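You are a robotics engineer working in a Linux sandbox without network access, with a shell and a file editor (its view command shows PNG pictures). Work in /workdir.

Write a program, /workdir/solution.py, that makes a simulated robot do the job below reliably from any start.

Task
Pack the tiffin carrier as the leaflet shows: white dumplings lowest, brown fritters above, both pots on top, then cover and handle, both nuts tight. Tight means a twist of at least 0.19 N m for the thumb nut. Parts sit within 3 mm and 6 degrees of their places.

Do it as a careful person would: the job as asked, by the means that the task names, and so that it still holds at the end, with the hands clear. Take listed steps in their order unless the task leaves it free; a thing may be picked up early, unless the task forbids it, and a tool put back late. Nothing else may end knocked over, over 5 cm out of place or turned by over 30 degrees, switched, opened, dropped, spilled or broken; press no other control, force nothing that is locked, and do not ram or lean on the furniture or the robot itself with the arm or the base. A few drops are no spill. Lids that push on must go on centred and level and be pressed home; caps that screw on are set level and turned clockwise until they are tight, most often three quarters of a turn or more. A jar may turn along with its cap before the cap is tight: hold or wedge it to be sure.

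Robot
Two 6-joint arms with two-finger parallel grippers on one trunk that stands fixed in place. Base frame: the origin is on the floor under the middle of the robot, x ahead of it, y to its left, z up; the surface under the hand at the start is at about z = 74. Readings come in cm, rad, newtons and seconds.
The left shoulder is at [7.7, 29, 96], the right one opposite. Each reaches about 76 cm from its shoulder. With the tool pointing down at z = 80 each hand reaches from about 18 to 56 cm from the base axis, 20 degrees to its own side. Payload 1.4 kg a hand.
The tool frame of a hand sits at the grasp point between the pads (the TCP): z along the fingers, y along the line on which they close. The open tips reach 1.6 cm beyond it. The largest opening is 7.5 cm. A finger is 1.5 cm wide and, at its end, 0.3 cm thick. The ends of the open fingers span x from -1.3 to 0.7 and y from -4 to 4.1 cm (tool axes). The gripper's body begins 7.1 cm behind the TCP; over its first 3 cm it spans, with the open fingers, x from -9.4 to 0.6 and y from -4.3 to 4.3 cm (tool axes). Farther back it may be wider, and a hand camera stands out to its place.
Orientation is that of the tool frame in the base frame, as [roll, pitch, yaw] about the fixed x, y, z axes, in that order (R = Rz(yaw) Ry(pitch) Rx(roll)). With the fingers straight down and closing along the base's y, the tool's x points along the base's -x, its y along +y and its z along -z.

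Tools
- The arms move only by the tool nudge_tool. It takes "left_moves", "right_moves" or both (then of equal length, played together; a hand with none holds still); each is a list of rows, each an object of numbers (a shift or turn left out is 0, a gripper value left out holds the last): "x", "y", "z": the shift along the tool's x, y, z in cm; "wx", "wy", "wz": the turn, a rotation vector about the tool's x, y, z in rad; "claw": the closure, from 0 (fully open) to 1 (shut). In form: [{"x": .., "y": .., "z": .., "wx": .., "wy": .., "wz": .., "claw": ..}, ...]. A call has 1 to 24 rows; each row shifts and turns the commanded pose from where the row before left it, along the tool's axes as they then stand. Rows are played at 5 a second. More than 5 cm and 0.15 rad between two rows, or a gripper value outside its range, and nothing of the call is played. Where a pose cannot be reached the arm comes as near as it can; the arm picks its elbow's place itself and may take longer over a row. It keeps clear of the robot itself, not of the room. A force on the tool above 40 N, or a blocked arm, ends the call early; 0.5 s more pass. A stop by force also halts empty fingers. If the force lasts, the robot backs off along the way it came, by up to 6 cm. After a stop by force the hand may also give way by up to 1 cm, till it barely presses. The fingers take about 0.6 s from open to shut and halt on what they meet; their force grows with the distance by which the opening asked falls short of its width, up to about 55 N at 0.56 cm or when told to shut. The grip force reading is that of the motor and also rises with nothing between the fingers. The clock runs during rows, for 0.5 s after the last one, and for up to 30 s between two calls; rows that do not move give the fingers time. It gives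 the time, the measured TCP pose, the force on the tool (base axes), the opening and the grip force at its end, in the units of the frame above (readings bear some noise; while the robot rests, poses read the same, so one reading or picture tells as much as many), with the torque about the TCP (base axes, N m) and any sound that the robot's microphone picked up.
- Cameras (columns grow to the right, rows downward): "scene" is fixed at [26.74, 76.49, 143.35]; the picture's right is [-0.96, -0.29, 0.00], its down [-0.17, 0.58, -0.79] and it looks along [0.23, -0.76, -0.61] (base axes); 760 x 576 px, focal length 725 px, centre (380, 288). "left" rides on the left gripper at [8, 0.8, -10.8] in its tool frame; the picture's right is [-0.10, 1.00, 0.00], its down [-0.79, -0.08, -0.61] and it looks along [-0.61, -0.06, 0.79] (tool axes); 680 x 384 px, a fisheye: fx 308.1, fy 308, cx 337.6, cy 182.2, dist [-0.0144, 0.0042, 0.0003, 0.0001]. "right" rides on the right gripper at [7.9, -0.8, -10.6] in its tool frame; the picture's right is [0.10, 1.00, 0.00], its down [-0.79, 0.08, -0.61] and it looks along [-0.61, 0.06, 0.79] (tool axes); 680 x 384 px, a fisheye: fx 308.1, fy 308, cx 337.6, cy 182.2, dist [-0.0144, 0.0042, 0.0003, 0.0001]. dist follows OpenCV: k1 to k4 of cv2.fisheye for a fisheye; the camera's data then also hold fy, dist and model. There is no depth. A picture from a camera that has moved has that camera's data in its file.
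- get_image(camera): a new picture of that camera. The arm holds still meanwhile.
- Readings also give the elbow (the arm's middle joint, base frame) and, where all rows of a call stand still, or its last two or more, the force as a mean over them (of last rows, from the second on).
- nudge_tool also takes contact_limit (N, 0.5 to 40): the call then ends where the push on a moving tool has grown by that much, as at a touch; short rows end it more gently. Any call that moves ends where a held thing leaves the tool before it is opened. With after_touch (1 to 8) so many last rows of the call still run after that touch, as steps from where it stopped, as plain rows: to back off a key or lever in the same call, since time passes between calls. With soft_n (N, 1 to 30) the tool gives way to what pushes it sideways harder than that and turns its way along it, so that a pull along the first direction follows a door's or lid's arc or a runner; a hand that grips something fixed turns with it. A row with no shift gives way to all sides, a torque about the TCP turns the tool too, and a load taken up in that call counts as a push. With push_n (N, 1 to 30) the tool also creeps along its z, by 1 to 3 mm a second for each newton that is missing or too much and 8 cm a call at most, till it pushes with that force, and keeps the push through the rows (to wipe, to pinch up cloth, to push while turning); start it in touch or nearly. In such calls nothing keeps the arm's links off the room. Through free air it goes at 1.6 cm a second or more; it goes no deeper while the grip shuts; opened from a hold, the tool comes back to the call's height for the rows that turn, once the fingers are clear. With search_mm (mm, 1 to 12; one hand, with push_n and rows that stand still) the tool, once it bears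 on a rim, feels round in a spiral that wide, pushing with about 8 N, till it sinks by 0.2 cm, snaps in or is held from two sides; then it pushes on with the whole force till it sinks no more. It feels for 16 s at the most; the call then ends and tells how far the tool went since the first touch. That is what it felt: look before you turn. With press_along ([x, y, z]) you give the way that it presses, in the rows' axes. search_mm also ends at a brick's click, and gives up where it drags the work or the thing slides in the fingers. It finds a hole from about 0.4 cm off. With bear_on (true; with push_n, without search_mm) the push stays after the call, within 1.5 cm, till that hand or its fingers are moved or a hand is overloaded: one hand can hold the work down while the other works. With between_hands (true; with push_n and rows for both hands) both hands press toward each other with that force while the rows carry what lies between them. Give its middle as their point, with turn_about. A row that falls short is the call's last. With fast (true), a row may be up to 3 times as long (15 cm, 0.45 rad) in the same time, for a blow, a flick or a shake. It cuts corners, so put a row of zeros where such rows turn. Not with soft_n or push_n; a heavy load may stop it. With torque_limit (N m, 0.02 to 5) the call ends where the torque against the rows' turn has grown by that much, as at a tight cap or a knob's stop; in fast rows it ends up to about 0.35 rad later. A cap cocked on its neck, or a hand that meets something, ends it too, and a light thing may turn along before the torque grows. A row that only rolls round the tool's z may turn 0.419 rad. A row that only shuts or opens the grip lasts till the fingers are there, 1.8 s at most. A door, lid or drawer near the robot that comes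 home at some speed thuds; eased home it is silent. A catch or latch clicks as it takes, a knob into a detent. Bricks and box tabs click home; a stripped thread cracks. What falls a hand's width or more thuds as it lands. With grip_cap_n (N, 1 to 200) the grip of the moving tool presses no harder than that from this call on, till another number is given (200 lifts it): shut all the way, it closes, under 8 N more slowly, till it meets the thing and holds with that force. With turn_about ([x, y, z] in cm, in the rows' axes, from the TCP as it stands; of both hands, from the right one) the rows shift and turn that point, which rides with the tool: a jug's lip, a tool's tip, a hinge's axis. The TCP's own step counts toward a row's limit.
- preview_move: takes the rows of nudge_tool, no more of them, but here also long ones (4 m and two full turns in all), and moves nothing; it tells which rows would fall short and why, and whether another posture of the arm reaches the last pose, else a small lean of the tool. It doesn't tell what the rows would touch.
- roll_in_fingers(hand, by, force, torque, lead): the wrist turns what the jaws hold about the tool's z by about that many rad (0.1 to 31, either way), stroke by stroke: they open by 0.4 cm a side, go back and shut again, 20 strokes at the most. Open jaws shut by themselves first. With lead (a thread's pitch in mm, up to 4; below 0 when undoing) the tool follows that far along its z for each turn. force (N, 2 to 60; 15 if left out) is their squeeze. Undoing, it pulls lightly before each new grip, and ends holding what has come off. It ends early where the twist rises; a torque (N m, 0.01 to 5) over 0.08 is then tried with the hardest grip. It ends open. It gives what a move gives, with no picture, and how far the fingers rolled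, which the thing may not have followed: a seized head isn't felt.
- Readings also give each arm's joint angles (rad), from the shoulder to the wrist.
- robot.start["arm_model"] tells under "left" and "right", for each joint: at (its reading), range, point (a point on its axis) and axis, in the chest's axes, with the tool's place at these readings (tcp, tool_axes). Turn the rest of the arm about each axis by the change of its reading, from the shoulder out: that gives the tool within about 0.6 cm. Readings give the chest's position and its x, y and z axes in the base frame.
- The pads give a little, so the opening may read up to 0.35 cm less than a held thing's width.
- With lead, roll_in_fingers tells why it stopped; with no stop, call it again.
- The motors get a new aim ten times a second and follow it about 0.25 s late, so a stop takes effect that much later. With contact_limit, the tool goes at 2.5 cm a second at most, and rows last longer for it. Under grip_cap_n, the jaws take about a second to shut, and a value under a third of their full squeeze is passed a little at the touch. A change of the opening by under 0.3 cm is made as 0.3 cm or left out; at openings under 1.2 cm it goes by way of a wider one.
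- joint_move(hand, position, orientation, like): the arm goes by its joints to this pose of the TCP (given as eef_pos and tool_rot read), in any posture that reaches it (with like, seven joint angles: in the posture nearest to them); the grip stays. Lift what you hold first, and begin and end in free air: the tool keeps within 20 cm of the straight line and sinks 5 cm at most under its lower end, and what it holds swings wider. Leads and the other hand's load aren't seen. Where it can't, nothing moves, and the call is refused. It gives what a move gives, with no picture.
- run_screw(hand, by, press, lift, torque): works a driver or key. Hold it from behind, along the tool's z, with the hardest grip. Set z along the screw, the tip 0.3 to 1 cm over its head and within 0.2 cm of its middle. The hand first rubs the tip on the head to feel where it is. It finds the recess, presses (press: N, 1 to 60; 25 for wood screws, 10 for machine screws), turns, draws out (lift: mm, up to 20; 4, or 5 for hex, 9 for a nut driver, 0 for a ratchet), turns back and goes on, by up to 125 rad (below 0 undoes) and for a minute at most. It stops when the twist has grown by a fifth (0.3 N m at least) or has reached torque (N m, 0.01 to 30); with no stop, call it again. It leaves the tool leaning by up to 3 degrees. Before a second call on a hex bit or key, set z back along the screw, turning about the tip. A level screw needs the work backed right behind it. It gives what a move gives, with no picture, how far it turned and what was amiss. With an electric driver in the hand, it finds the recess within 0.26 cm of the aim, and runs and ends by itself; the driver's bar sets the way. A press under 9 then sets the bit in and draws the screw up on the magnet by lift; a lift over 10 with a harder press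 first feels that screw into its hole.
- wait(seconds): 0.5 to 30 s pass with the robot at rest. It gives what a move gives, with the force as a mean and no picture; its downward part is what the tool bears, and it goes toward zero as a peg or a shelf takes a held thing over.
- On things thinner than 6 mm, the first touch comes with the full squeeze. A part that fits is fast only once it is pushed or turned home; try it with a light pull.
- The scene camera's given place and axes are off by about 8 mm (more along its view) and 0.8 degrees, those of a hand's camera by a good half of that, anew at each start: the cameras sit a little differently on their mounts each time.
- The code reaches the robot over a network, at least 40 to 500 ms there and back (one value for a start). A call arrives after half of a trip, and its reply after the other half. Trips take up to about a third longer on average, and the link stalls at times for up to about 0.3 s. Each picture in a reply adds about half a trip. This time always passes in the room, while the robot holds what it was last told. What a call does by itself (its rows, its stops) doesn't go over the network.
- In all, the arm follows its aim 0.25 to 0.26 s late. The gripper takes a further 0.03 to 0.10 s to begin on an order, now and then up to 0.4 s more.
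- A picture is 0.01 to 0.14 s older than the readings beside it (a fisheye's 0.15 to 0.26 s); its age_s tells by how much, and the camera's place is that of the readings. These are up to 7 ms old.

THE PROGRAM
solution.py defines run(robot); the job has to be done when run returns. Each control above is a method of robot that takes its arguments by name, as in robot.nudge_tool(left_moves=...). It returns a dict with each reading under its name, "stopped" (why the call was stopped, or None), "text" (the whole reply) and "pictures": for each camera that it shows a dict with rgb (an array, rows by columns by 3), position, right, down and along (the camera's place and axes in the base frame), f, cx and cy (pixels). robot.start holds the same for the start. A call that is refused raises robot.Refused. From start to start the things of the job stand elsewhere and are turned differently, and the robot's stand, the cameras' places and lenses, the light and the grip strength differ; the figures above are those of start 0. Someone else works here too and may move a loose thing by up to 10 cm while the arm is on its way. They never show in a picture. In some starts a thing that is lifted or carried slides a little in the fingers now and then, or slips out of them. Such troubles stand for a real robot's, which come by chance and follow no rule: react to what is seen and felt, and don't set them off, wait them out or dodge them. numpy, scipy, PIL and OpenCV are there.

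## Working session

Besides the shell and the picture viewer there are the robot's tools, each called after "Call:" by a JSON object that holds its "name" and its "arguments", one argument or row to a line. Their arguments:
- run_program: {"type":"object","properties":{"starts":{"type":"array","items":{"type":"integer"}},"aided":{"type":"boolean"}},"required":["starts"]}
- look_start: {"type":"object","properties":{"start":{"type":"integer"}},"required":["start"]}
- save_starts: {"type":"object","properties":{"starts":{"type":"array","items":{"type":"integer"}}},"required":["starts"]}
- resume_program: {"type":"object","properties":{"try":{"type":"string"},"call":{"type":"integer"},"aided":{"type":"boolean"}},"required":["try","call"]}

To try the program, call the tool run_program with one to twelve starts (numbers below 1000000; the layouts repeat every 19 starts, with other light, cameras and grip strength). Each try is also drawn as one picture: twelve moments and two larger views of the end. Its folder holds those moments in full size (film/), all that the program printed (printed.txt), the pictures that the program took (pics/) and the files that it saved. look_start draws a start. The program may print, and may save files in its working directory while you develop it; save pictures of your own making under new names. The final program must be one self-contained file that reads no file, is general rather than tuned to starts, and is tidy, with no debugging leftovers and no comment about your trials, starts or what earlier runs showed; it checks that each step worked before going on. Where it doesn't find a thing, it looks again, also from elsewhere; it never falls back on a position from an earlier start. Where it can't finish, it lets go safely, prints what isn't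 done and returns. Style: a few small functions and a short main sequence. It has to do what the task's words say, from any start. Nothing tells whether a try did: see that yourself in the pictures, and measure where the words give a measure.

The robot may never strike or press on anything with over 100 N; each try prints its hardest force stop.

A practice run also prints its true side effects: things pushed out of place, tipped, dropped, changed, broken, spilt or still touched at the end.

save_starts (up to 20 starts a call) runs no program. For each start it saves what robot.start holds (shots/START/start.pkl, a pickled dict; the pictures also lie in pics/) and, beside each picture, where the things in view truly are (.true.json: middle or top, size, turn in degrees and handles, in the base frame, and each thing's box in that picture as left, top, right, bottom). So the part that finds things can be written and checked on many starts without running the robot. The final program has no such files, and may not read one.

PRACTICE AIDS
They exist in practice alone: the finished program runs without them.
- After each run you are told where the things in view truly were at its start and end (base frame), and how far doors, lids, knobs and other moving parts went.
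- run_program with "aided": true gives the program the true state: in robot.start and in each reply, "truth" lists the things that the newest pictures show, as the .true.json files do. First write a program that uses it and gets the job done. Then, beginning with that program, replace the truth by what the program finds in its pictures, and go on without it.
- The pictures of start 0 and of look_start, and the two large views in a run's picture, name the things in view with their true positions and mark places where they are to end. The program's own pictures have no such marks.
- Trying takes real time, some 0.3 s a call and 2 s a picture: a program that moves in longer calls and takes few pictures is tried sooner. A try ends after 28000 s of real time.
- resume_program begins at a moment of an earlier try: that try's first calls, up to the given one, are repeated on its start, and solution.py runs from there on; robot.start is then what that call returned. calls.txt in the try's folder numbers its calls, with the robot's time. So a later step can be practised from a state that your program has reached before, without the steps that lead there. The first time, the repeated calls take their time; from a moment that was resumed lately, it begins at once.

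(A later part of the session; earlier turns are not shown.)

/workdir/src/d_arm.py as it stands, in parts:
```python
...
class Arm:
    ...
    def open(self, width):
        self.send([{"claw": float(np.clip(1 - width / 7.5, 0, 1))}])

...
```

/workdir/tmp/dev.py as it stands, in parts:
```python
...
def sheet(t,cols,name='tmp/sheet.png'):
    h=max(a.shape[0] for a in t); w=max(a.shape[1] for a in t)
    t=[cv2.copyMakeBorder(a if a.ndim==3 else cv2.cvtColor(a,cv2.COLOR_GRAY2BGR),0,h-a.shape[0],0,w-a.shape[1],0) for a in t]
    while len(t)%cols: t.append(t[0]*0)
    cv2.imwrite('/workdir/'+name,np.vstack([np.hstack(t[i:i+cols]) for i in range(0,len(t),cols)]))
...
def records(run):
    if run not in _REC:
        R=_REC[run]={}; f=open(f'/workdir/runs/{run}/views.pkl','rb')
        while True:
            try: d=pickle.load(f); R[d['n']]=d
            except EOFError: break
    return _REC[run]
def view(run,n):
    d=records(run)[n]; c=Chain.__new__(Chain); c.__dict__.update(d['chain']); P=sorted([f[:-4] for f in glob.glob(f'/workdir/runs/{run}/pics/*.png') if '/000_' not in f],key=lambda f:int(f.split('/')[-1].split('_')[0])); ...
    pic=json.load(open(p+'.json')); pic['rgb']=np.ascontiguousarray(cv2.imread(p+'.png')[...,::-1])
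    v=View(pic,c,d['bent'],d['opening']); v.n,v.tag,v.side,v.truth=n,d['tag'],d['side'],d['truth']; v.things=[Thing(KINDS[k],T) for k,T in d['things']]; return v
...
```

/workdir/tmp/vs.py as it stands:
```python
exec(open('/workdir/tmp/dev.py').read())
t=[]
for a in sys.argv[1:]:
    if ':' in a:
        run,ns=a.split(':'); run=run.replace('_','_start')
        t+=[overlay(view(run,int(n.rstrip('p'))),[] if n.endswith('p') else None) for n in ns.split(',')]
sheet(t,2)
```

```bash
cd /workdir; cat src/i_nuts.py src/z_exp.py; cat tmp/t72.py tmp/t73.py; cat tmp/tr.sh tmp/sh.sh
```

```text
# ---------------------------------------------------------------- the nuts

TWIST = 0.3     # N m asked of the wrist for a tight nut, with a margin for the joints' friction
JAWS = 3.7      # the opening between two strokes
PITCH = 0.1


def sweep(scene, arm, hand, nut, limit=1.0):
    """The widest range of headings through which hand(heading) can be turned round a nut."""
    points = scene.obstacles(nut)
    high = points[points[:, 2] > scene.carrier.T[2, 3] + LUG + 0.15]
    radial, runs = arm.heading(hand(0)[:3, 3]), [[]]
    for heading in radial + np.arange(-64, 65, 4):
        T = hand(heading)
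        if strain(arm, T) < limit and min(hand_room(arm, T, points) - 0.5, hand_room(arm, T, high, JAWS)) > 0.8:
            runs[-1].append(heading)
        else:
            runs.append([])
    run = max(runs, key=len) or [radial]
    return run[0], run[-1]


def start_nut(scene, nut, x):
    """Slides a held nut onto the tip of the rod at x, and gives it a first twist."""
    arm, carrier = nut.holder, scene.carrier

    def hand(height, heading, aside=0):
        grip = inv(nut.local)
        return pose(apply(carrier.T, [x, 0, TIPS + height]) + aside, yawed(heading - bearing(grip[:3, 2]))) @ grip

    def offset():
        print('   nut at',(nut.T[:3, 3] - apply(carrier.T, [x, 0, TIPS])).round(2),'lag',np.degrees(arm.lag).round(1))  #D
        return nut.T[:3, 3] - apply(carrier.T, [x, 0, TIPS])

    def sight():
        """Measures nut and rod in one picture; returns the line of sight, along which this is least exact."""
        view = check_hold(arm, nut)
        if not sight_stack(scene, view, 0.25, 0.6) | sight_rods(scene, view, [(0.08, 0.1)]):
            raise Trouble("the carrier is not where it was expected")
        return unit(nut.T[:3, 3] - view.T[:3, 3])

    def dab(aside, radius=0):
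        """Presses the nut down lightly; returns the height over the rod's tip at which it stays."""
        arm.line(hand(0.6, high, aside))
        arm.settle(hand(0.4, high, aside), 0.06, 6, 0.1)
        lag = arm.lag + arm.push(0.5)
        arm.line(hand(-0.6, high, aside), lag=lag, pace=0.2)
        if radius and offset()[2] > -0.3:
            wiggle(arm, hand(-0.5, high, aside), nut.T[:3, 3], radius, lag)
        return offset()[2]

    low, high = sweep(scene, arm, lambda heading: hand(-0.6, heading), nut)
    if high - low < 12:
        raise Trouble("the nut has turned in the fingers")
    travel(scene, arm, hand(2.5, high))
    for attempt in range(3):
        arm.line(hand(1.4, high))
        arm.settle(hand(1, high), 0.2, 2, 0.3)
        ray = sight()
        height = dab(0.45 * unit(np.cross(UP, ray))) - 0.05     # a touch beside the hole tells the rest
        print('   ray',ray,low,high)  #D
        nut.put(moved(nut.T, -height * (ray * ray[2] + 0.03 * UP) / (ray[2] ** 2 + 0.03)), arm)
        if any(dab(0.15 * k * toward(bearing(ray)), 0.2) < -0.3 for k in sorted(range(-3, 4), key=abs)):
            grip, axis = arm.T, nut.T[:3, 3]
            twist_once(arm, axis, high - low, 2)
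            if abs(unit(np.cross(UP, sight())) @ offset()) < 0.35 and tilt(nut.T) < 8:
                return let_go(nut, carrier)
            arm.line(*[round_about(axis, -a) @ grip for a in np.linspace(high - low, 0, 9)])
    raise Trouble("the nut does not go onto its rod")


def place_nut(scene, x):
    """Puts a nut on the rod at x, unless one is seen there."""
    def place_costs(arm, part):
        """Only grips count in which the camera sees the rod, and the hand can be turned round it."""
        cost = hand_costs(scene, arm, part, tip, NUT.grips, JAWS, (0, 2))
        for k, grip in enumerate(NUT.grips[0]):
            lean = np.degrees(np.arctan2(-grip[2, 0], -grip[2, 2]))
            low, high = sweep(scene, arm, lambda a: pose(tip[:3, 3], yawed(a)) @ grip, part) if 30 < lean < 70 else (0, 0)
            cost[:, k] += 30 / (high - low - 24) if high - low > 24 else np.inf
        return cost

    check_nuts(scene)
    if not nut_at(scene, x):
        tip = scene.carrier.T @ pose([x, 0, TIPS - 0.6])
        start_nut(scene, bring(scene, nearest_loose(scene, NUT), place_costs), x)
        check_nuts(scene)


def nut_at(scene, x):
    return next((nut for nut in scene.on(scene.carrier, NUT) if nut.local[0, 3] * x > 0), None)


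def twist_once(arm, axis, degrees, push=0.5):
    """Turns the gripped nut clockwise. Returns the degrees turned, and whether it took the full twist."""
    grip, tight = arm.T, False
    axis[:2] -= grip[:2, 1] * (grip[:3, 1] @ (axis + UP - grip[:3, 3]))
    try:
        arm.line(*[round_about(axis, -a) @ grip for a in np.linspace(0, degrees, 9)[1:]], lag=arm.push(push), torque_limit=TWIST)
    except Trouble as stop:
        if "torque" not in str(stop):
            raise
        tight = True
    planes = np.array([grip[:3, 1], arm.T[:3, 1]])
    turned = wrap(bearing(grip[:3, 2]) - bearing(arm.T[:3, 2]))
    r=arm.reply; print('   stroke',arm.robot.n,axis,round(turned,1),tight,'F',r[arm.side+'_wrist_force'],'M',r[arm.side+'_ft_torque'],'g',r[arm.side+'_finger_force'],arm.width,np.degrees(arm.lag).round(1))  #D
    if turned > 30:     # the axis lies in the fingers' middle plane, both before and after
        axis[:2] += 0.7 * np.linalg.solve(planes[:, :2], (planes * ([grip[:3, 3], arm.T[:3, 3]] - axis - UP)).sum(1))
    return turned, tight


def turn_nut(scene, nut, most):
    """Turns a nut stroke by stroke till it is tight, by some degrees at most. Returns those turned, and whether it is."""
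    carrier = scene.carrier
    axis = np.r_[nut.T[:2, 3], carrier.T[2, 3] + LUG]

    def hand(heading, lean):
        return pose(axis, yawed(heading)) @ pose([0.2, 0, 0]) @ round_grip(0.7, lean)

    options = [(arm, lean, *sweep(scene, arm, lambda heading: hand(heading, lean), nut, 0.7))
               for arm in scene.arms for lean in range(40, 73, 8)]
    arm, lean, low, high = max(options, key=lambda option: option[3] - option[2])
    print('   strokes',arm.side,lean,low,high)  #D
    if high - low < 20:
        raise Trouble("the nut is out of reach")
    travel(scene, arm, moved(hand(high, lean), 3 * UP))
    arm.open(JAWS)
    T, share = search(nut_outline, nut.T, [arm.look()], leeway(0.3, (3, 3, 0.1)))
    print('   nut seen',T[:3,3]-axis,round(tilt(T),1),round(share,2))  #D
    if share > 0.45:
        axis[:2] = T[:2, 3]
    lower(arm, hand(high, lean))
    total, stops = 0, 0
    while total < most and stops < 2:
        if total:
            arm.line(*[hand(heading, lean) for heading in np.linspace(bearing(arm.T[:3, 2]), high, 9)[1:]])
            arm.settle(hand(high, lean), 0.25, 2, 0.1)
        arm.shut(NUT.force)
        if not gripped(arm, NUT):
            raise Trouble("the fingers missed the nut")
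        turned, tight = twist_once(arm, axis, high - low)
        arm.open(JAWS)
        total, stops = total + max(turned, 1), (stops + 1 if turned < 25 else 1) * tight
    arm.line(moved(arm.T, 3.5 * UP))
    carrier.put(moved(carrier.T, np.r_[axis[:2] - nut.T[:2, 3], 0] / 2))
    return total, stops > 0


def check_nuts(scene):
    """Finds how high on their rods the nuts sit, and forgets those that are not there."""
    view, carrier = face_carrier(scene, LUG), scene.carrier
    if not (sight_stack(scene, view, 0.4, 2) or sight_stack(scene, view, 1.5, 6)):
        raise Trouble("the carrier is not where it was expected")
    for nut in scene.on(carrier, NUT):
        place = carrier.T @ pose([np.sign(nut.local[0, 3]) * ROD, 0, LUG + 0.3])
        T, share = search(nut_outline, place, [view], leeway((0.08, 0.08, 0.35), (3, 3, 0.1)))
        print('   nut on',nut.local[0,3],twist(inv(place)@T)*[1,1,1,57,57,57]+[0,0,.3,0,0,0],round(share,2))  #D
        if share < 0.4:
            scene.things.remove(nut)
            raise Trouble("a nut is not on its rod")
        nut.put(moved(place, (T[2, 3] - place[2, 3]) * UP), carrier)


def fasten(scene):
    """Runs both nuts down, and tightens them in turn till neither turns any more."""
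    def gap(x):
        return nut_at(scene, x).local[2, 3] - LUG

    firm = 0
    for x in (ROD, -ROD) * 6:
        place_nut(scene, next((end for end in (x, -x) if not nut_at(scene, end)), x))
        if not (nut_at(scene, x) and nut_at(scene, -x)):
            continue
        if firm >= 3 and max(gap(x), gap(-x)) < 0.2:
            return
        way = gap(x) + (0.2 if gap(-x) < 0.25 else -0.14)   # screwed home alone, a nut would tip the handle up
        total, tight = turn_nut(scene, nut_at(scene, x), 360 * way / PITCH)
        slipped = not tight and gap(x) < 0.1 < way          # the fingers' grip bears more than a tight nut's twist
        firm = firm + 1 if slipped or tight and total < 50 else int(tight)
        print('  visit',x,round(total),tight,firm)  #D
    raise Trouble("the nuts do not get tight")


import pickle, sys, os, time, traceback
np.set_printoptions(precision=2,suppress=True,linewidth=200)
RESUME=None; PROBE=None; LAST=99
class Spy:
    def __init__(s,robot,n=0): s.r=robot; s.start=robot.start; s.Refused=robot.Refused; s.n=n; s.cmd={}; s.prev=robot.start; s.tr=open('trace.txt','w'); s.last=[]; s.t=0
    def __getattr__(s,k):
        def f(**kw):
            try: r=getattr(s.r,k)(**kw)
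            except s.Refused as e: s.n+=1; print('   REFUSED',s.n,k,str(e)[:200]); raise
            s.n+=1; s.last=r.get('truth') or []; s.t=r.get('t',s.t)
            if k=='nudge_tool':
                for side in ('left','right'):
                    if side+'_moves' in kw:
                        C=s.cmd.get(side); C=read_pose(s.prev if 'left_eef_pos' in s.prev else r,side) if C is None else C
                        for w in kw[side+'_moves']: C=C@step(np.array([w.get(a,0.) for a in('x','y','z','wx','wy','wz')]))
                        if r.get('stopped'): C=read_pose(r,side)
                        s.cmd[side]=C; P=read_pose(r,side)
                        print(s.n,r['t'],'/'.join(sys._getframe(i).f_code.co_name for i in (2,3,4)),side[0],len(kw[side+'_moves']),P[:3,3],'lag',P[:3,3]-C[:3,3],np.degrees(rotvec(P[:3,:3]@C[:3,:3].T)).round(1),'F',r[side+'_wrist_force'],'M',r[side+'_ft_torque'],'w',r[side+'_gripper_width'],r[side+'_finger_force'],file=s.tr,flush=True)
            if k=='joint_move':
                side=kw['hand']; C=pose(kw['position'],Rotation.from_euler('xyz',kw['orientation']).as_matrix()); s.cmd[side]=C; P=read_pose(r,side)
                print(s.n,r['t'],'anchor',side[0],P[:3,3],'lag',P[:3,3]-C[:3,3],np.degrees(rotvec(P[:3,:3]@C[:3,:3].T)).round(1),file=s.tr,flush=True)
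            if 'left_eef_pos' in r: s.prev=r
            for l in r.get('text','').split('\n'):
                if l and not l.startswith(('t:','left_','right_','chest','right joints','left joints')) and k!='get_image': print('   TEXT',s.n,l[:260])
            return r
        return f
_look=Arm.look
def look(A):
    v=_look(A); tag=sys._getframe(1).f_code.co_name; R=A.robot
    with open('views.pkl','ab') as f: pickle.dump(dict(n=R.n,side=A.side,bent=v.bent,opening=v.opening,chain=dict(A.chain.__dict__),tag=tag,truth=R.last,things=[(t.kind.name,t.T) for t in SC[0].things]),f)
    if tag!='tour': print('snap',R.n,R.t,tag,A.side[0],A.T[:3,3].round(1),A.width,*[f"{t['name'][:4]}{t['name'][-2:]}{t['centre']}y{t['yaw']:.0f}t{t['tilt']}".replace(' ','') for t in R.last if norm(np.array(t['centre'])-A.T[:3,3])<11 and not (tag in('study_rods','turn_nut') and t['name'][:4] in('rice','unni','chut'))])
    return v
Arm.look=look; SC=[]
KINDS={k.name:k for k in (CARRIER,FOUR,TWO,COVER,HANDLE,DUMPLING,FRITTER,POT,NUT)}
def dump(scene):
    T=scene.things; code=lambda h: None if h is None else h.side if isinstance(h,Arm) else T.index(h)
    return dict(things=[(t.kind.name,t.local,code(t.holder)) for t in T],floor=scene.floor,leaflet=scene.leaflet,
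                arms=[dict(side=A.side,aimed=A.aimed,swing=A.swing,q=A.q,width=A.width,chain=dict(A.chain.__dict__)) for A in scene.arms])
def load(D,robot):
    sc=_Scene.__new__(_Scene); arms=[]
    for d in D['arms']:
        A=Arm.__new__(Arm); A.__dict__.update(d); A.chain=Chain.__new__(Chain); A.chain.__dict__.update(d['chain']); A.robot=robot; A.balks=[]; arms.append(A)
    sc.arms=sc.left,sc.right=tuple(arms); sc.floor,sc.leaflet,sc.aside,sc.troubles=D['floor'],D['leaflet'],0,(Trouble,robot.Refused)
    sc.things=[Thing(KINDS[n],T) for n,T,h in D['things']]
    for t,(n,T,h) in zip(sc.things,D['things']): t.holder=None if h is None else getattr(sc,h) if isinstance(h,str) else sc.things[h]
    sc.carrier=[t for t in sc.things if t.kind is CARRIER][0]; return sc
def checkpoint(scene,k):
    R=scene.left.robot; R.wait(seconds=.5); k+=DONE[0]
    pickle.dump(dump(scene)|dict(n=R.n,k=k),open(f'ck{k}.pkl','wb')); print(f'==== step {k} done, call {R.n} t {R.t} cpu {time.process_time():.0f} wall {time.time()-T0:.0f}')
    if k==1: print('things',[(t.kind.name[:5],t.T[:3,3].round(1).tolist(),round(tilt(t.T))) for t in scene.things])
_Scene=Scene; _run=run; DONE=[0]; _persist=persist
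def persist(scene,name,action,*d):
    def act(*a):
        try: action(*a)
        except Trouble as e: print('   from','/'.join(f.name for f in traceback.extract_tb(e.__traceback__)[1:]),'call',scene.left.robot.n); raise
    return _persist(scene,name,act,*d)
def run(robot):
    global Scene,T0
    so=sys.stdout; sys.stdout=open('out.txt','w',buffering=1); T0=time.time()
    try:
        if RESUME:
            D=pickle.load(open('/workdir/runs/'+RESUME,'rb')); spy=Spy(robot,D['n']); sc=load(D,spy); DONE[0]=D['k']
            for A in sc.arms: A.take(robot.start); spy.cmd[A.side]=A.chain.fk(A.aimed)
        else: spy=Spy(robot); sc=_Scene(spy)
        STEPS[:]=STEPS[DONE[0]:LAST]+([('probe',PROBE)] if PROBE else [])
        SC.append(sc); Scene=lambda r:sc; _run(spy)
    except Exception: traceback.print_exc(file=sys.stdout)
    sys.stdout.close(); sys.stdout=so
    L=open('out.txt').read().split('\n'); print(sum(l.startswith('Trouble') for l in L),'troubles;',L[-2][:150])
exec(open('/workdir/tmp/dev.py').read())
def limbs(arm,q):
    T,P,_=arm.chain.links(q); return np.concatenate([np.linspace(a,b,6) for a,b in zip(P[1:],np.r_[P[2:],[apply(T,[-4.4,0,-12])]])]),apply(T,HAND),P
def gaps(sc,ql,qr):
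    a,b=limbs(sc.left,ql),limbs(sc.right,qr); d=lambda p,q:round(cKDTree(p).query(q)[0].min(),1)
    return 'arm-arm',d(a[0],b[0]),'Larm-Rhand',d(a[0],b[1]),'Lhand-Rarm',d(a[1],b[0]),'hand-hand',d(a[1],b[1])
for run in sorted(glob.glob('runs/04[48]_*')):
    run=run[5:]; R=records(run); N=sorted(R)
    for a,b,c in zip(N,N[1:],N[2:]):
        if R[a]['side']=='left' and R[a]['tag']=='check_hold' and R[b]['side']=='right' and R[b]['tag']=='pick' and R[c]['tag']=='check_hold':
            sc=rebuild(run,b); print(run,b,sc.left.T[:3,3].round(0),round(bearing(sc.left.T[:3,2])),sc.right.T[:3,3].round(0),round(bearing(sc.right.T[:3,2])),*gaps(sc,sc.left.q,sc.right.q))
for run,n,p in ('048_start0',131,[38.85,-5.05,95.78]),('048_start5',138,0):
    sc=rebuild(run,n); tier=min(sc.on(None,FOUR),key=lambda t:norm(t.middle-sc.left.T[:3,3]))
    L=open(f'runs/{run}/calls.txt').read()
    print(run,sc.left.T[:3,3],bearing(sc.left.T[:3,2]),tier.T[:3,3],limbs(sc.left,sc.left.q)[2].round(0).tolist())
exec(open('/workdir/tmp/dev.py').read())
for run,n,kind,seat,k in (('048_start0',518,FOUR,.8,1),('048_start5',306,FOUR,.8,1),('048_start5',772,FOUR,5.35,3),('048_start6',930,COVER,14.5,7)):
    sc=rebuild(run,n,k); v=view(run,n); arm=getattr(sc,v.side); part=min(sc.on(None,kind),key=lambda t:norm(t.middle-arm.T[:3,3])); part.put(part.T,arm); v.chain.mass=0
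    arm.look=lambda:v; arm.squeeze=5
    for again in 0,1:
        if again: check_hold(arm,part)
        T=sc.carrier.T@pose(seat*UP); grips=TURNS[::36]@inv(part.local); hands=T@grips; top=TIPS-kind.under
        ob=sc.obstacles(part)
        print(run,n,'grip',grips[0,:3,3],[(strain(arm,pose(UP*r)@hands),hand_room(arm,pose(UP*r)@hands,ob,kind.width+.7)) for r in (0,top+1-seat)],'own',hand_room(arm,hands,apply(T,kind.cloud)),'clear',clearance(sc,hands,1))
    H=pose(UP*(top+1-seat))@hands[0]; q=arm.chain.motors(H); q2=arm.chain.motors(moved(H,3.8*UP)); print('   q',np.degrees(q).round(),None if q2 is None else np.degrees(q2).round())
print(np.degrees(arm.chain.limits).round().tolist())
#!/bin/bash
# troubles of a batch
cd /workdir; for d in runs/$1_*; do echo "## $d: $(grep '==== step' $d/out.txt | tail -1)"; grep -B1 '^Trouble' $d/out.txt | grep -v '^--' | paste - - | sed 's/Trouble with//; s/stopped in row [0-9]* //; s/; the comm.*//; s/   from //; s/\t/ /' | awk '{c=$3; $2="";$3=""; k=$0; if(k==p){printf ",%s",c}else{printf "%s  %s @%s",(NR>1?"\n":""),k,c}; p=k} END{print ""}' | cut -c1-190; grep -A30 Traceback $d/out.txt | grep "File" | tail -4 | sed 's/.*line/   TB line/' | tr '\n' ' '; done
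#!/bin/bash
# sh.sh run_start from to [keep-regex]: log lines between two calls
awk -v a=$2 -v b=$3 '/^snap /{n=$2} /^   TEXT /{n=$2} /^   stroke /{n=$2} /^====/{n=$6} / call [0-9]+$/{n=$NF} n>=a&&n<=b' /workdir/runs/${1/_/_start}/out.txt | grep -v "^   seen" | python3 -c "
import sys,re
k='${4:-.}'
for l in sys.stdin:
    if l.startswith('snap'): l=' '.join(w for w in l.split() if not re.match(r'.{4,6}\[',w) or re.match(k,w))
    print(re.sub(r' +',' ',l.rstrip())[:200])"
```

```bash
cd /workdir; bash tmp/tr.sh 048; bash tmp/sh.sh 048_3 940 1035 'thum'
```

```text
## runs/048_start0: ==== step 1 done, call 105 t 177.5 cpu 48 wall 351
  stack/bring/pick/travel/go/play/send   the lowest tier: the right arm fell short. @134,236,332,422
  stack/thread   the lowest tier: the four-well tier has turned in the fingers. @518,611,702
  stack/bring/pick/travel/go/play/send   the lowest tier: the right arm fell short. @802
## runs/048_start1: ==== step 1 done, call 114 t 186.6 cpu 38 wall 286
  stack   the lowest tier: the four-well tier does not sit right. @190
  stack/nearest_loose   the lowest tier: a four-well tier was not found. @253
   TB line 2033, in persist    TB line 2108, in act    TB line 1706, in stack    TB line 1684, in seated ## runs/048_start10: ==== step 5 done, call 787 t 1116.9 cpu 139 wall 1276
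  fill/bring/pick/line/play/send   the dumplings: (right hand): the held thing left the tool @202
  fill/bring/pick/line/play/send   the fritters: (right hand): the held thing left the tool @636
  stack   the top tier: the two-well tier does not sit right. @870
   TB line 2033, in persist    TB line 2108, in act    TB line 1706, in stack    TB line 1684, in seated ## runs/048_start11: ==== step 1 done, call 115 t 197.2 cpu 43 wall 314
  stack   the lowest tier: the four-well tier does not sit right. @198
  stack/nearest_loose   the lowest tier: a four-well tier was not found. @259
   TB line 2033, in persist    TB line 2108, in act    TB line 1706, in stack    TB line 1684, in seated ## runs/048_start12: ==== step 3 done, call 409 t 688.5 cpu 96 wall 864
  stack   the lowest tier: the four-well tier does not sit right. @188
  stack/nearest_loose   the middle tier: a four-well tier was not found. @413,479,539,591,654,715,778,834
## runs/048_start16: ==== step 3 done, call 503 t 739.2 cpu 102 wall 951
  stack   the lowest tier: the four-well tier does not sit right. @170
  stack/nearest_loose   the middle tier: a four-well tier was not found. @507,574,637,693,756,820,882,938
## runs/048_start2: ==== step 3 done, call 583 t 963.0 cpu 181 wall 1180
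  stack   the lowest tier: the four-well tier does not sit right. @170
  fill/bring/pick/shut/send   the dumplings: (right hand): the held thing left the tool @251
  fill/bring/pick/line/play/send   the dumplings: (right hand): the held thing left the tool @361
  stack/nearest_loose   the middle tier: a four-well tier was not found. @592,662,725,785,853,915,984,1046
## runs/048_start3: ==== step 10 done, call 942 t 1309.0 cpu 125 wall 1328
  fill/bring/pick/line/play/send   the fritters: (right hand): the held thing left the tool @415
  place_nut/check_nuts   the second nut: a nut is not on its rod. @1027
  place_nut/nearest_loose   the second nut: a nut was not found. @1089,1149
  place_nut/bring   the second nut: the nut could not be taken. @1398
  place_nut/nearest_loose   the second nut: a nut was not found. @1462,1526,1585
  place_nut/bring/examine   the second nut: the nut is not where it was. @1652
## runs/048_start5: ==== step 7 done, call 1255 t 2032.7 cpu 309 wall 2044
  stack/bring/pick/travel/go/play/send   the lowest tier: the right arm fell short. @141
  stack/bring/pick/confirm/examine   the lowest tier: the four-well tier is not where it was. @229
  stack/thread   the lowest tier: the four-well tier has turned in the fingers. @306,394
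  fill/bring/pick/shut/send   the dumplings: (right hand): the held thing left the tool @539
  stack/thread   the middle tier: the four-well tier has turned in the fingers. @772,865
  stack   the cover: the cover does not sit right. @1306
   TB line 2033, in persist    TB line 2108, in act    TB line 1706, in stack    TB line 1684, in seated ## runs/048_start6: ==== step 8 done, call 1057 t 1447.9 cpu 139 wall 1435
  stack/bring/pick/line/play/send   the top tier: (right hand): the held thing left the tool @616
  fill/bring/shift/set_down/travel/go/play/send   the pots: (left hand): the held thing left the tool @788
  stack/thread   the cover: the cover has turned in the fingers. @930
  stack   the handle: the handle does not sit right. @1107
   TB line 2033, in persist    TB line 2108, in act    TB line 1706, in stack    TB line 1684, in seated ## runs/048_start8: ==== step 3 done, call 666 t 934.6 cpu 153 wall 984
  stack   the lowest tier: the four-well tier does not sit right. @196
  fill/bring/pick/line/play/send   the dumplings: (right hand): the held thing left the tool @388,552
  stack/nearest_loose   the middle tier: a four-well tier was not found. @671,736,799,861,924,988,1051,1111
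## runs/048_start9: ==== step 12 done, call 1588 t 2534.7 cpu 215 wall 2709
  fill/bring/pick/line/play/send   the dumplings: (right hand): the held thing left the tool @179,301,387
snap 941 1307.6 face_carrier r [ 44.8 -13.8 97.7] 3.34
 stack by [-0.19 -0.09 0.07 -0.01 0.05 0.31] 0.76 -91.0
 nut on 8.319741955086224 [-0.01 -0. 0.43 0.74 -0.21 -0. ] 0.77
==== step 10 done, call 942 t 1309.0 cpu 125 wall 1328
snap 946 1312.1 face_carrier r [ 44.8 -13.7 97.8] 3.34
 stack by [ 0.01 -0.05 0.05 -0.01 0.03 -0. ] 0.8 -91.0
 nut on 8.399999999999999 [-0.01 0. 0.43 0.42 -0.58 0. ] 0.82
snap 952 1321.0 gaze r [30.2 5.4 84.2] 7.49
snap 960 1336.2 gaze l [29.9 7.6 83.9] 7.49
 examine nut [31.12 6.71 75.22] 1 32 0.84
 bring nut [31.12 6.71 75.22] left 1.5 [55 55] [0.1 1. ] [0.1 1.5] meet inf
snap 966 1346.0 pick l [30.9 8.6 82.5] 4.22
 refit nut [31.14 6.51 75.23] by [ 0.02 -0.2 0.01 -0.02 -0.32 -0. ] 0.83
snap 975 1354.3 check_hold l [30.9 7.1 80.7] 2.58
 hold nut 2.58 [30.92 6.89 78.83] 8.3 by [-0.02 0.28 -0.06 8.63 -0.08 0.06] 0.82
snap 984 1368.3 check_hold l [50. -5.4 93.9] 2.58
 hold nut 2.58 [50.55 -5.23 91.97] 0.8 by [-0. -0.09 -0.03 0.69 0.34 -0.01] 0.78
 stack by [-0.09 0.12 -0.06 0. -0. -0.02] 0.7 -91.0
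 rods by [-0.06 -0.05 0. 0. -0. 0. ] 0.64 28 -91.0
 nut at [-0.06 0.5 -0.24] lag [ 0. 0.4 0.6 -0.3 -0.5 0.1]
 ray [ 0.96 0.25 -0.12] -90.75287993560823 17.247120064391765
 nut at [0.04 0.08 0.19] lag [ 0. 0.9 0.1 0.2 -0.5 0.3]
 nut at [-0. 0.03 0.18] lag [-0.1 0.9 -0.2 0.5 -0.9 -0.1]
 nut at [-0.17 -0.06 0.2 ] lag [-0.1 0.8 0.1 0.3 0.1 0.3]
 nut at [-0.11 -0.03 0.14] lag [-0.3 0.9 -0.5 1. -0.2 0.4]
 nut at [ 0.28 0.04 -0.34] lag [ 0. 0.8 -0.6 1.2 -0.4 -0.1]
 nut at [ 0.28 0.04 -0.34] lag [ 0. 0.8 -0.6 1.2 -0.4 -0.1]
 stroke 1012 [50.71 -5.05 90.69] 109.5 False F [4.3, -1.8, 3.1] M [0.01, 0.0, 0.09] g 52.7 2.58 [-0.2 1.3 -0.6 1.4 0.5 -0.3]
snap 1015 1412.6 check_hold l [50.1 -5.5 92.4] 2.58
 hold nut 2.58 [50.12 -5.16 90.66] 6.1 by [ 0.03 0.2 -0.1 -4.45 -0.4 0.01] 0.68
 stack by [-0.04 0.03 -0.04 -0.01 -0.03 -0.1 ] 0.52 -91.1
 rods by [-0. -0.01 -0. -0. 0. 0. ] 0.65 26 -91.1
 nut at [-0.34 -0.11 -0.34] lag [-0.2 1.4 -0.8 1.6 0.4 -0.4]
snap 1027 1433.3 face_carrier r [ 44.7 -13.4 97.7] 7.49
 stack by [ 0.25 -0.03 0.16 -0.02 0.01 0.68] 0.71 -90.4
 nut on 8.399999999999997 [ 0. -0.01 0.3 0.34 -0.85 -0. ] 0.81
 nut on -8.28213900118374 [ 0.02 0.02 0.66 0.09 -0.17 -0. ] 0.2
 from place_nut/check_nuts call 1027
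Trouble with the second nut: a nut is not on its rod.
```

```bash
cd /workdir; python3 tmp/vs.py 048_3:984,1015,1027 2>&1 | tail -3; grep -n "^1\(00[0-9]\|01[0-9]\|02[0-7]\) \|^9\(8[4-9]\|9[0-9]\) " runs/048_start3/trace.txt | cut -c1-200; python3 - <<'E'
exec(open('/workdir/tmp/dev.py').read())
R=records('048_start3')
for n in sorted(R):
    if 940<n<1100:
        print(n,R[n]['tag'],[(t['name'],t['centre'],t['tilt']) for t in R[n]['truth'] if 'nut' in t['name'] or 'carr' in t['name']])
E
```

```text
665:985 1370.2 send/play/line l 1 [50.95 -4.97 92.54] lag [-0.28 -0.23 -0.72] [ 0.3  0.8 -0.4] F [10.3, -12.8, 2.0] M [-0.05, 0.15, 0.0] w 2.58 52.8
666:986 1371.2 send/play/line l 1 [51.18 -4.77 92.7 ] lag [-0.16 -0.12 -0.86] [ 0.5  1.2 -0.5] F [10.5, -13.5, 1.7] M [0.07, 0.07, 0.06] w 2.58 53.7
667:987 1372.0 send/play/line l 1 [51.17 -4.62 92.92] lag [-0.16 -0.01 -0.76] [ 0.6  1.2 -0.5] F [9.2, -12.6, 2.1] M [-0.01, 0.17, -0.02] w 2.58 53.1
668:988 1372.8 send/play/line l 1 [51.11 -4.73 92.94] lag [-0.24 -0.01 -0.75] [ 0.8  1.1 -0.4] F [-1.1, 0.3, -1.1] M [0.0, -0.02, -0.03] w 2.58 53.1
669:989 1373.6 send/play/line l 1 [51.25 -4.76 93.17] lag [-0.07  0.09 -0.52] [ 0.4  0.7 -0.2] F [6.7, -8.4, 0.8] M [-0.1, -0.03, 0.01] w 2.58 52.9
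670:990 1374.5 send/play/line l 1 [51.05 -4.81 93.06] lag [-0.18  0.03 -0.49] [ 0.4  0.5 -0.4] F [-1.2, 0.6, -2.1] M [-0.06, -0.01, 0.01] w 2.58 53.2
671:991 1375.3 send/play/line l 1 [51.12 -4.98 93.46] lag [-0.12 -0.07 -0.06] [-0.   0.3 -0.1] F [7.0, -10.5, 1.4] M [0.02, 0.14, -0.02] w 2.58 53.0
672:992 1377.9 send/play/line l 10 [51.17 -4.76 92.29] lag [0.12 0.02 0.62] [-0.1 -0.6  0.1] F [1.8, -4.0, 5.8] M [0.02, 0.17, -0.03] w 2.58 52.8
673:993 1378.9 send/play/line l 2 [51.9  -5.09 92.87] lag [-0.12 -0.03 -0.1 ] [ 0.3 -0.   0.1] F [-5.8, 6.3, -2.6] M [0.0, -0.05, 0.05] w 2.58 52.7
674:994 1379.8 send/play/line l 1 [52.08 -4.9  92.8 ] lag [-0.08  0.03 -0.05] [-0.   0.3 -0. ] F [2.5, -3.1, 1.0] M [0.08, -0.06, 0.04] w 2.58 53.0
675:995 1380.6 send/play/line l 1 [51.96 -5.01 92.73] lag [-0.17 -0.01 -0.07] [-0.1  0.5 -0.2] F [0.9, -1.1, 0.8] M [0.05, 0.01, -0.02] w 2.58 53.2
676:996 1381.4 send/play/line l 1 [52.   -5.08 92.73] lag [-0.09  0.03 -0.08] [-0.2  0.7 -0.3] F [-9.0, 11.8, -3.9] M [-0.09, -0.07, -0.01] w 2.58 53.1
677:997 1382.2 send/play/line l 1 [52.01 -5.12 92.76] lag [ 0.    0.04 -0.04] [ 0.1  0.5 -0.1] F [-1.7, 1.8, -1.1] M [0.01, -0.01, -0.02] w 2.58 53.2
678:998 1383.0 send/play/line l 1 [51.96 -5.1  92.62] lag [ 0.04  0.07 -0.17] [ 0.1  0.6 -0.1] F [1.8, -2.1, 0.4] M [0.03, 0.0, 0.01] w 2.58 53.5
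679:999 1385.1 send/play/line l 7 [51.95 -5.05 92.44] lag [0.14 0.03 0.96] [-0.3 -0.9  0.1] F [3.5, -5.1, 4.4] M [0.02, 0.21, -0.09] w 2.58 53.4
680:1000 1390.1 send/play/line l 22 [51.9  -5.1  92.43] lag [0.15 0.05 0.84] [-0.3 -1.2  0.4] F [-4.0, 6.1, -0.6] M [-0.02, -0.01, -0.04] w 2.58 53.3
681:1001 1390.9 send/play/line l 1 [51.84 -5.02 92.83] lag [ 0.02  0.15 -0.13] [ 1.  -0.1  0.2] F [-4.8, 6.7, -1.4] M [0.02, -0.12, 0.01] w 2.58 52.6
682:1002 1391.8 send/play/line l 1 [51.72 -5.3  92.49] lag [-0.04  0.01 -0.4 ] [ 0.8  0.4 -0.1] F [-0.1, -1.7, -0.3] M [0.06, -0.01, -0.01] w 2.58 53.5
683:1003 1392.6 send/play/line l 1 [51.83 -5.2  92.54] lag [-0.05 -0.12 -0.41] [ 0.2  0.6 -0.4] F [5.2, -7.5, 1.7] M [0.07, 0.09, -0.04] w 2.58 53.2
684:1004 1393.4 send/play/line l 1 [51.82 -5.1  92.58] lag [-0.13 -0.22 -0.38] [ 0.2  0.5 -0.4] F [1.8, -1.0, -1.1] M [0.0, 0.05, 0.0] w 2.58 52.9
685:1005 1395.4 send/play/line l 7 [51.85 -5.05 92.45] lag [ 0.01 -0.22  0.76] [-0.6 -0.5 -0.4] F [2.0, -2.9, 2.4] M [0.08, 0.14, -0.07] w 2.58 53.0
686:1006 1400.5 send/play/line l 22 [51.84 -5.11 92.39] lag [-0.04 -0.33  0.59] [-0.5 -0.7 -0.5] F [-10.4, 12.9, -2.7] M [-0.12, -0.02, -0.11] w 2.58 52.9
687:1007 1401.3 send/play/line l 1 [51.94 -4.95 92.84] lag [-0.21  0.09 -0.13] [ 0.1  0.3 -0.2] F [-5.9, 7.2, -2.1] M [-0.03, -0.05, 0.0] w 2.58 53.1
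688:1008 1402.1 send/play/line l 1 [52.24 -5.03 92.77] lag [-0.14 -0.04 -0.05] [-0.2  0.1 -0.4] F [-3.9, 5.8, -1.8] M [-0.05, -0.05, 0.04] w 2.58 53.0
689:1009 1402.9 send/play/line l 1 [52.16 -4.87 92.55] lag [-0.09 -0.06 -0.07] [-0.2  0.3 -0.4] F [9.0, -11.5, 4.7] M [0.08, 0.11, 0.07] w 2.58 53.2
690:1010 1403.7 send/play/line l 1 [52.12 -5.1  92.6 ] lag [-0.17 -0.22 -0.02] [-0.1  0.  -0.4] F [11.1, -13.1, 3.6] M [0.06, 0.2, -0.09] w 2.58 52.6
691:1011 1405.8 send/play/line l 7 [52.32 -4.93 91.91] lag [ 0.21 -0.1   0.57] [-0.7 -1.1  0.2] F [-5.5, 7.5, -1.2] M [-0.04, -0.03, 0.01] w 2.58 53.1
692:1012 1410.4 send/play/line l 16 [51.12 -5.62 92.54] lag [ 0.04 -0.36  1.03] [-1.1 -1.2 -0.2] F [4.3, -1.8, 3.1] M [0.01, 0.0, 0.09] w 2.58 52.7
693:1016 1414.8 send/open/let_go l 1 [50.98 -5.56 92.13] lag [-0.1  -0.3   0.62] [-0.7 -0.5 -0.4] F [-8.7, 2.9, -0.2] M [-0.02, -0.05, -0.06] w 3.38 0.1
694:1017 1416.2 send/play/line l 4 [50.97 -5.58 96.86] lag [ 0.01 -0.08  0.26] [-0.3 -0.5  0. ] F [-3.2, 1.8, -1.4] M [-0.05, -0.07, -0.01] w 3.38 0.1
695:1018 1417.5 send/play/go l 3 [50.91 -5.67 98.31] lag [-0.01 -0.07  0.14] [-0.1 -0.1 -0.2] F [-5.7, 2.8, -3.1] M [-0.05, -0.07, -0.03] w 3.38 0.1
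696:1019 1423.0 send/play/go l 24 [ 26.6   42.74 103.73] lag [ 0.23 -0.01 -0.02] [-0.2 -0.5 -0.5] F [2.2, 0.6, 1.2] M [-0.02, -0.03, 0.0] w 3.38 0.1
697:1020 1423.8 send/play/go l 1 [ 25.72  42.89 103.65] lag [ 0.28 -0.04  0.02] [-0.2 -0.2 -0.4] F [6.8, 2.9, 3.7] M [-0.02, 0.11, -0.03] w 3.38 0.0
698:1021 1425.2 send/play/go l 4 [25.41 42.79 99.63] lag [-0.03 -0.18 -0.  ] [-0.4  0.1 -0.3] F [1.5, 0.1, 1.7] M [-0.05, 0.03, -0.03] w 3.38 0.1
699:1022 1426.0 anchor l [25.45 42.81 99.63] lag [ 0.02 -0.14 -0.04] [-0.4  0.1 -0.3]
700:1023 1429.9 send/play/go r 15 [ 45.51 -12.85 102.77] lag [-0.12  0.02  0.  ] [ 0.1  0.1 -0.1] F [-8.0, -5.2, -5.7] M [0.16, 0.0, -0.02] w 7.49 0.1
701:1024 1431.4 send/play/go r 4 [ 45.57 -12.91  98.57] lag [-0.06 -0.07 -0.2 ] [-0.1  0.5 -0.2] F [5.0, 2.1, 2.1] M [-0.02, 0.04, -0.08] w 7.49 0.0
702:1025 1432.2 anchor r [ 45.57 -12.91  98.53] lag [-0.07 -0.07 -0.24] [-0.1  0.5 -0.2]
941 face_carrier [('tiffin carrier', [51.1, -13.9, 82.5], 0), ('carrier cover', [51.1, -14.0, 89.8], 0), ('carrying handle', [51.2, -14.0, 92.2], 0)]
946 face_carrier [('tiffin carrier', [51.1, -13.9, 82.5], 0), ('carrier cover', [51.1, -14.0, 89.8], 0), ('carrying handle', [51.2, -14.0, 92.2], 0)]
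952 gaze [('tiffin carrier', [51.1, -13.9, 82.5], 0), ('carrier cover', [51.1, -14.0, 89.8], 0), ('carrying handle', [51.2, -14.0, 92.2], 0)]
960 gaze [('tiffin carrier', [51.1, -13.9, 82.5], 0), ('carrier cover', [51.1, -14.0, 89.8], 0), ('carrying handle', [51.2, -14.0, 92.2], 0)]
966 pick [('tiffin carrier', [51.1, -13.9, 82.5], 0), ('carrier cover', [51.1, -14.0, 89.8], 0), ('carrying handle', [51.2, -14.0, 92.2], 0)]
975 check_hold [('tiffin carrier', [51.1, -13.9, 82.5], 0), ('carrier cover', [51.1, -14.0, 89.8], 0), ('carrying handle', [51.2, -14.0, 92.2], 0)]
984 check_hold [('tiffin carrier', [51.1, -13.9, 82.5], 0), ('carrier cover', [51.1, -14.0, 89.8], 0), ('carrying handle', [51.2, -14.0, 92.2], 0)]
1015 check_hold [('tiffin carrier', [51.1, -13.9, 82.5], 0), ('carrier cover', [51.1, -14.0, 89.8], 0), ('carrying handle', [51.2, -14.0, 92.2], 0)]
1027 face_carrier [('tiffin carrier', [51.1, -13.9, 82.5], 0), ('carrier cover', [51.1, -14.0, 89.8], 0), ('carrying handle', [51.3, -13.9, 92.2], 2)]
1040 tour [('tiffin carrier', [51.1, -13.9, 82.5], 0), ('carrier cover', [51.1, -14.0, 89.8], 0), ('carrying handle', [51.3, -13.9, 92.2], 2)]
1043 tour [('tiffin carrier', [51.1, -13.9, 82.5], 0), ('carrier cover', [51.1, -14.0, 89.8], 0), ('carrying handle', [51.3, -13.9, 92.2], 2)]
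1046 tour [('tiffin carrier', [51.1, -13.9, 82.5], 0), ('carrier cover', [51.1, -14.0, 89.8], 0), ('carrying handle', [51.3, -13.9, 92.2], 2)]
1051 tour [('tiffin carrier', [51.1, -13.9, 82.5], 0), ('carrier cover', [51.1, -14.0, 89.8], 0), ('carrying handle', [51.3, -13.9, 92.2], 2)]
1055 tour [('tiffin carrier', [51.1, -13.9, 82.5], 0), ('carrier cover', [51.1, -14.0, 89.8], 0), ('carrying handle', [51.3, -13.9, 92.2], 2)]
1058 tour [('tiffin carrier', [51.1, -13.9, 82.5], 0), ('carrier cover', [51.1, -14.0, 89.8], 0), ('carrying handle', [51.3, -13.9, 92.2], 2)]
1065 tour [('tiffin carrier', [51.1, -13.9, 82.5], 0), ('carrier cover', [51.1, -14.0, 89.8], 0), ('carrying handle', [51.3, -13.9, 92.2], 2)]
1068 tour [('tiffin carrier', [51.1, -13.9, 82.5], 0), ('carrier cover', [51.1, -14.0, 89.8], 0), ('carrying handle', [51.3, -13.9, 92.2], 2)]
1071 tour [('tiffin carrier', [51.1, -13.9, 82.5], 0), ('carrier cover', [51.1, -14.0, 89.8], 0), ('carrying handle', [51.3, -13.9, 92.2], 2)]
1075 tour [('tiffin carrier', [51.1, -13.9, 82.5], 0), ('carrier cover', [51.1, -14.0, 89.8], 0), ('carrying handle', [51.3, -13.9, 92.2], 2)]
1078 tour [('tiffin carrier', [51.1, -13.9, 82.5], 0), ('carrier cover', [51.1, -14.0, 89.8], 0), ('carrying handle', [51.3, -13.9, 92.2], 2)]
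1082 tour [('tiffin carrier', [51.1, -13.9, 82.5], 0), ('carrier cover', [51.1, -14.0, 89.8], 0), ('carrying handle', [51.3, -13.9, 92.2], 2)]
1089 face_carrier [('tiffin carrier', [51.1, -13.9, 82.5], 0), ('carrier cover', [51.1, -14.0, 89.8], 0), ('carrying handle', [51.3, -13.9, 92.2], 2)]
```

View /workdir/tmp/sheet.png

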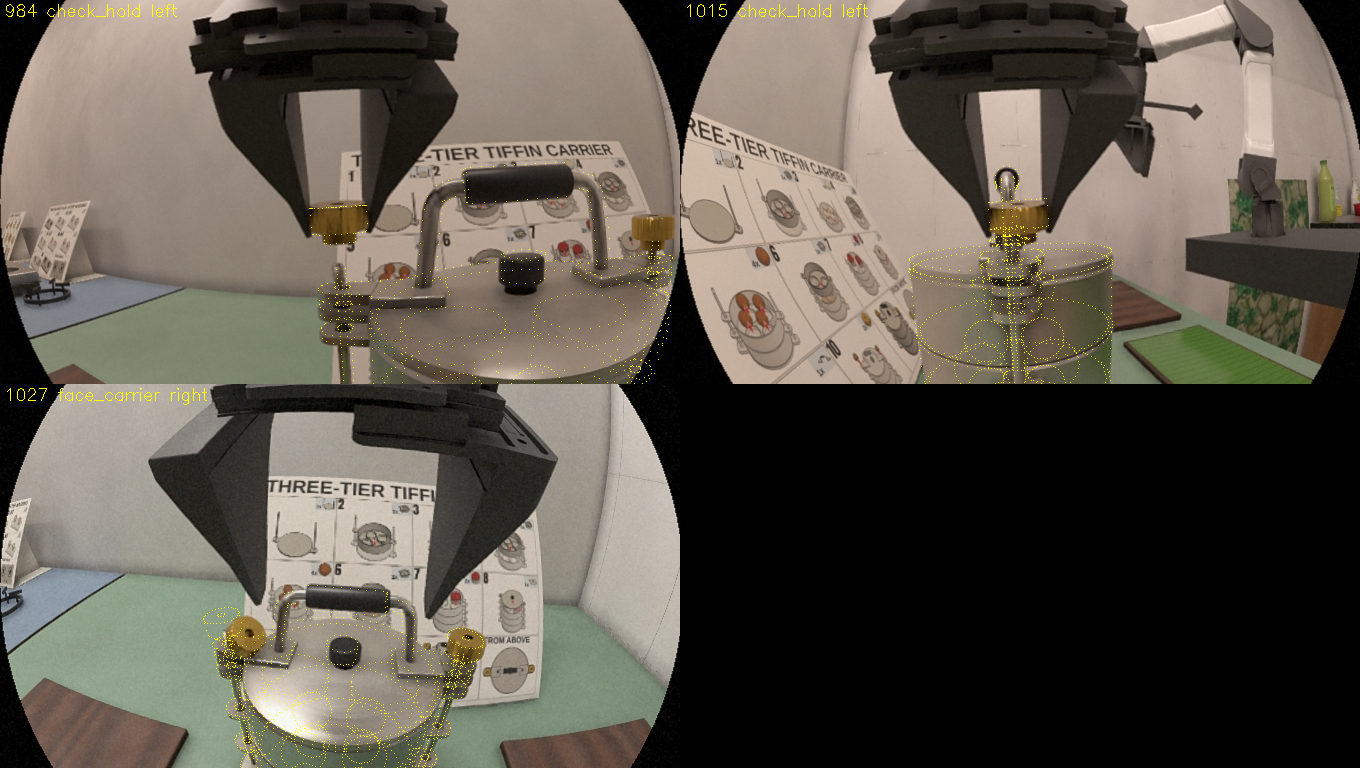

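```bash
cd /workdir; grep -n "def nut_outline" -A22 src/b_edges.py; grep -n "def rods_outline" -A14 src/b_edges.py; cat > tmp/t74.py <<'E'
exec(open('/workdir/tmp/dev.py').read())
ims=[]
for n in (984,1015):
    v=view('048_start3',n); im=v.rgb[170:330,260:400]; ims.append(cv2.resize(im,None,fx=5,fy=5,interpolation=cv2.INTER_CUBIC))
cv2.imwrite('tmp/sheet.png',np.hstack(ims)[...,::-1])
E
python3 tmp/t74.py
```

```text
114:def nut_outline(eye):
115-    hole = ring(0.27, 1.61 if eye[2] > 0 else 0, n=8)
116-    return np.r_[drum(1.29, 0.46, 1.6, eye), past(np.r_[drum(0.72, 0, 0.44, eye, 16), hole], eye, 1.29, 0.46, 1.6)]
117-
118-
119-def ball_outline(eye):
120-    sight = eye - [0, 0, 1.65]
121-    slant = 1.77 / norm(sight)
122-    R = Rotation.align_vectors([sight], [UP])[0].as_matrix()
123-    o = ring(1.77 * np.sqrt(1 - slant ** 2), 1.77 * slant, n=40)
124-    return np.c_[o[:, :3] @ R.T + [0, 0, 1.65], o[:, 3:6] @ R.T, o[:, 6]]
125-
126-
127-# ---------------------------------------------------------------- fitting outlines to edges
128-
129-def sample(image, pixel):
130-    flat = pixel.reshape(-1, pixel.shape[-2], 2).astype(np.float32)
131-    return cv2.remap(image, flat, None, cv2.INTER_LINEAR).reshape(pixel.shape[:-1] + image.shape[2:])
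132-
133-
134-def edges(view, points, tangents, signs, reach):
135-    """For points of an outline: pixel, normal, offset of the best edge along it, and its strength.
136-
78:def rods_outline(eye):
79-    return np.concatenate([flanks([x, 0, low], [x, 0, high], r, eye, n)
80-                           for x in (ROD, -ROD) for low, high, r, n in ((1, 15.6, 0.26, 36), (15.8, 16.7, 0.2, 4))])
81-
82-
83-def carrier_outline(eye):
84-    return np.r_[clipped(ring(7.06, 0.6, n=72)), lugs(0.6, 1.27, 9.52, 0.8), rods_outline(eye)]
85-
86-
87-def cover_outline(eye):
88-    return np.r_[clipped(ring(7, 0.56, n=72)), facing(clipped(ring(7.03, 0.08, n=72)), eye), eyelets(0.4, 0, eye),
89-                 ring(1.035, 2.35, n=16), facing(ring(1.035, 1.28, n=16), eye), flanks([0, 0, 1.4], [0, 0, 2.2], 1.05, eye, 2)]
90-
91-
92-def handle_outline(eye):
```

View /workdir/tmp/sheet.png

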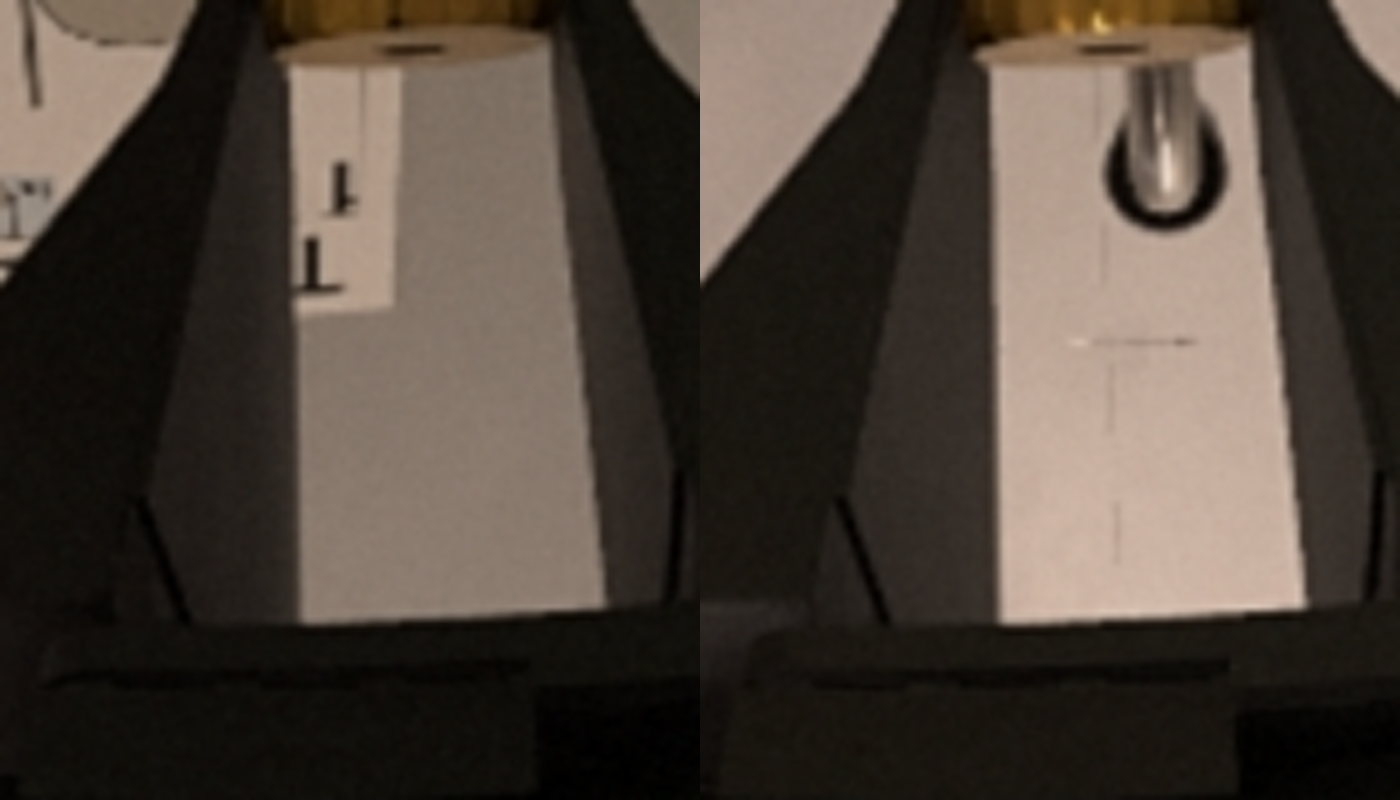

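```bash
cd /workdir; sed -i 's/im=v.rgb\[170:330,260:400\]/im=v.rgb[::-1,::-1][170:330,260:400]/' tmp/t74.py; python3 tmp/t74.py
```

```text
(no output)
```

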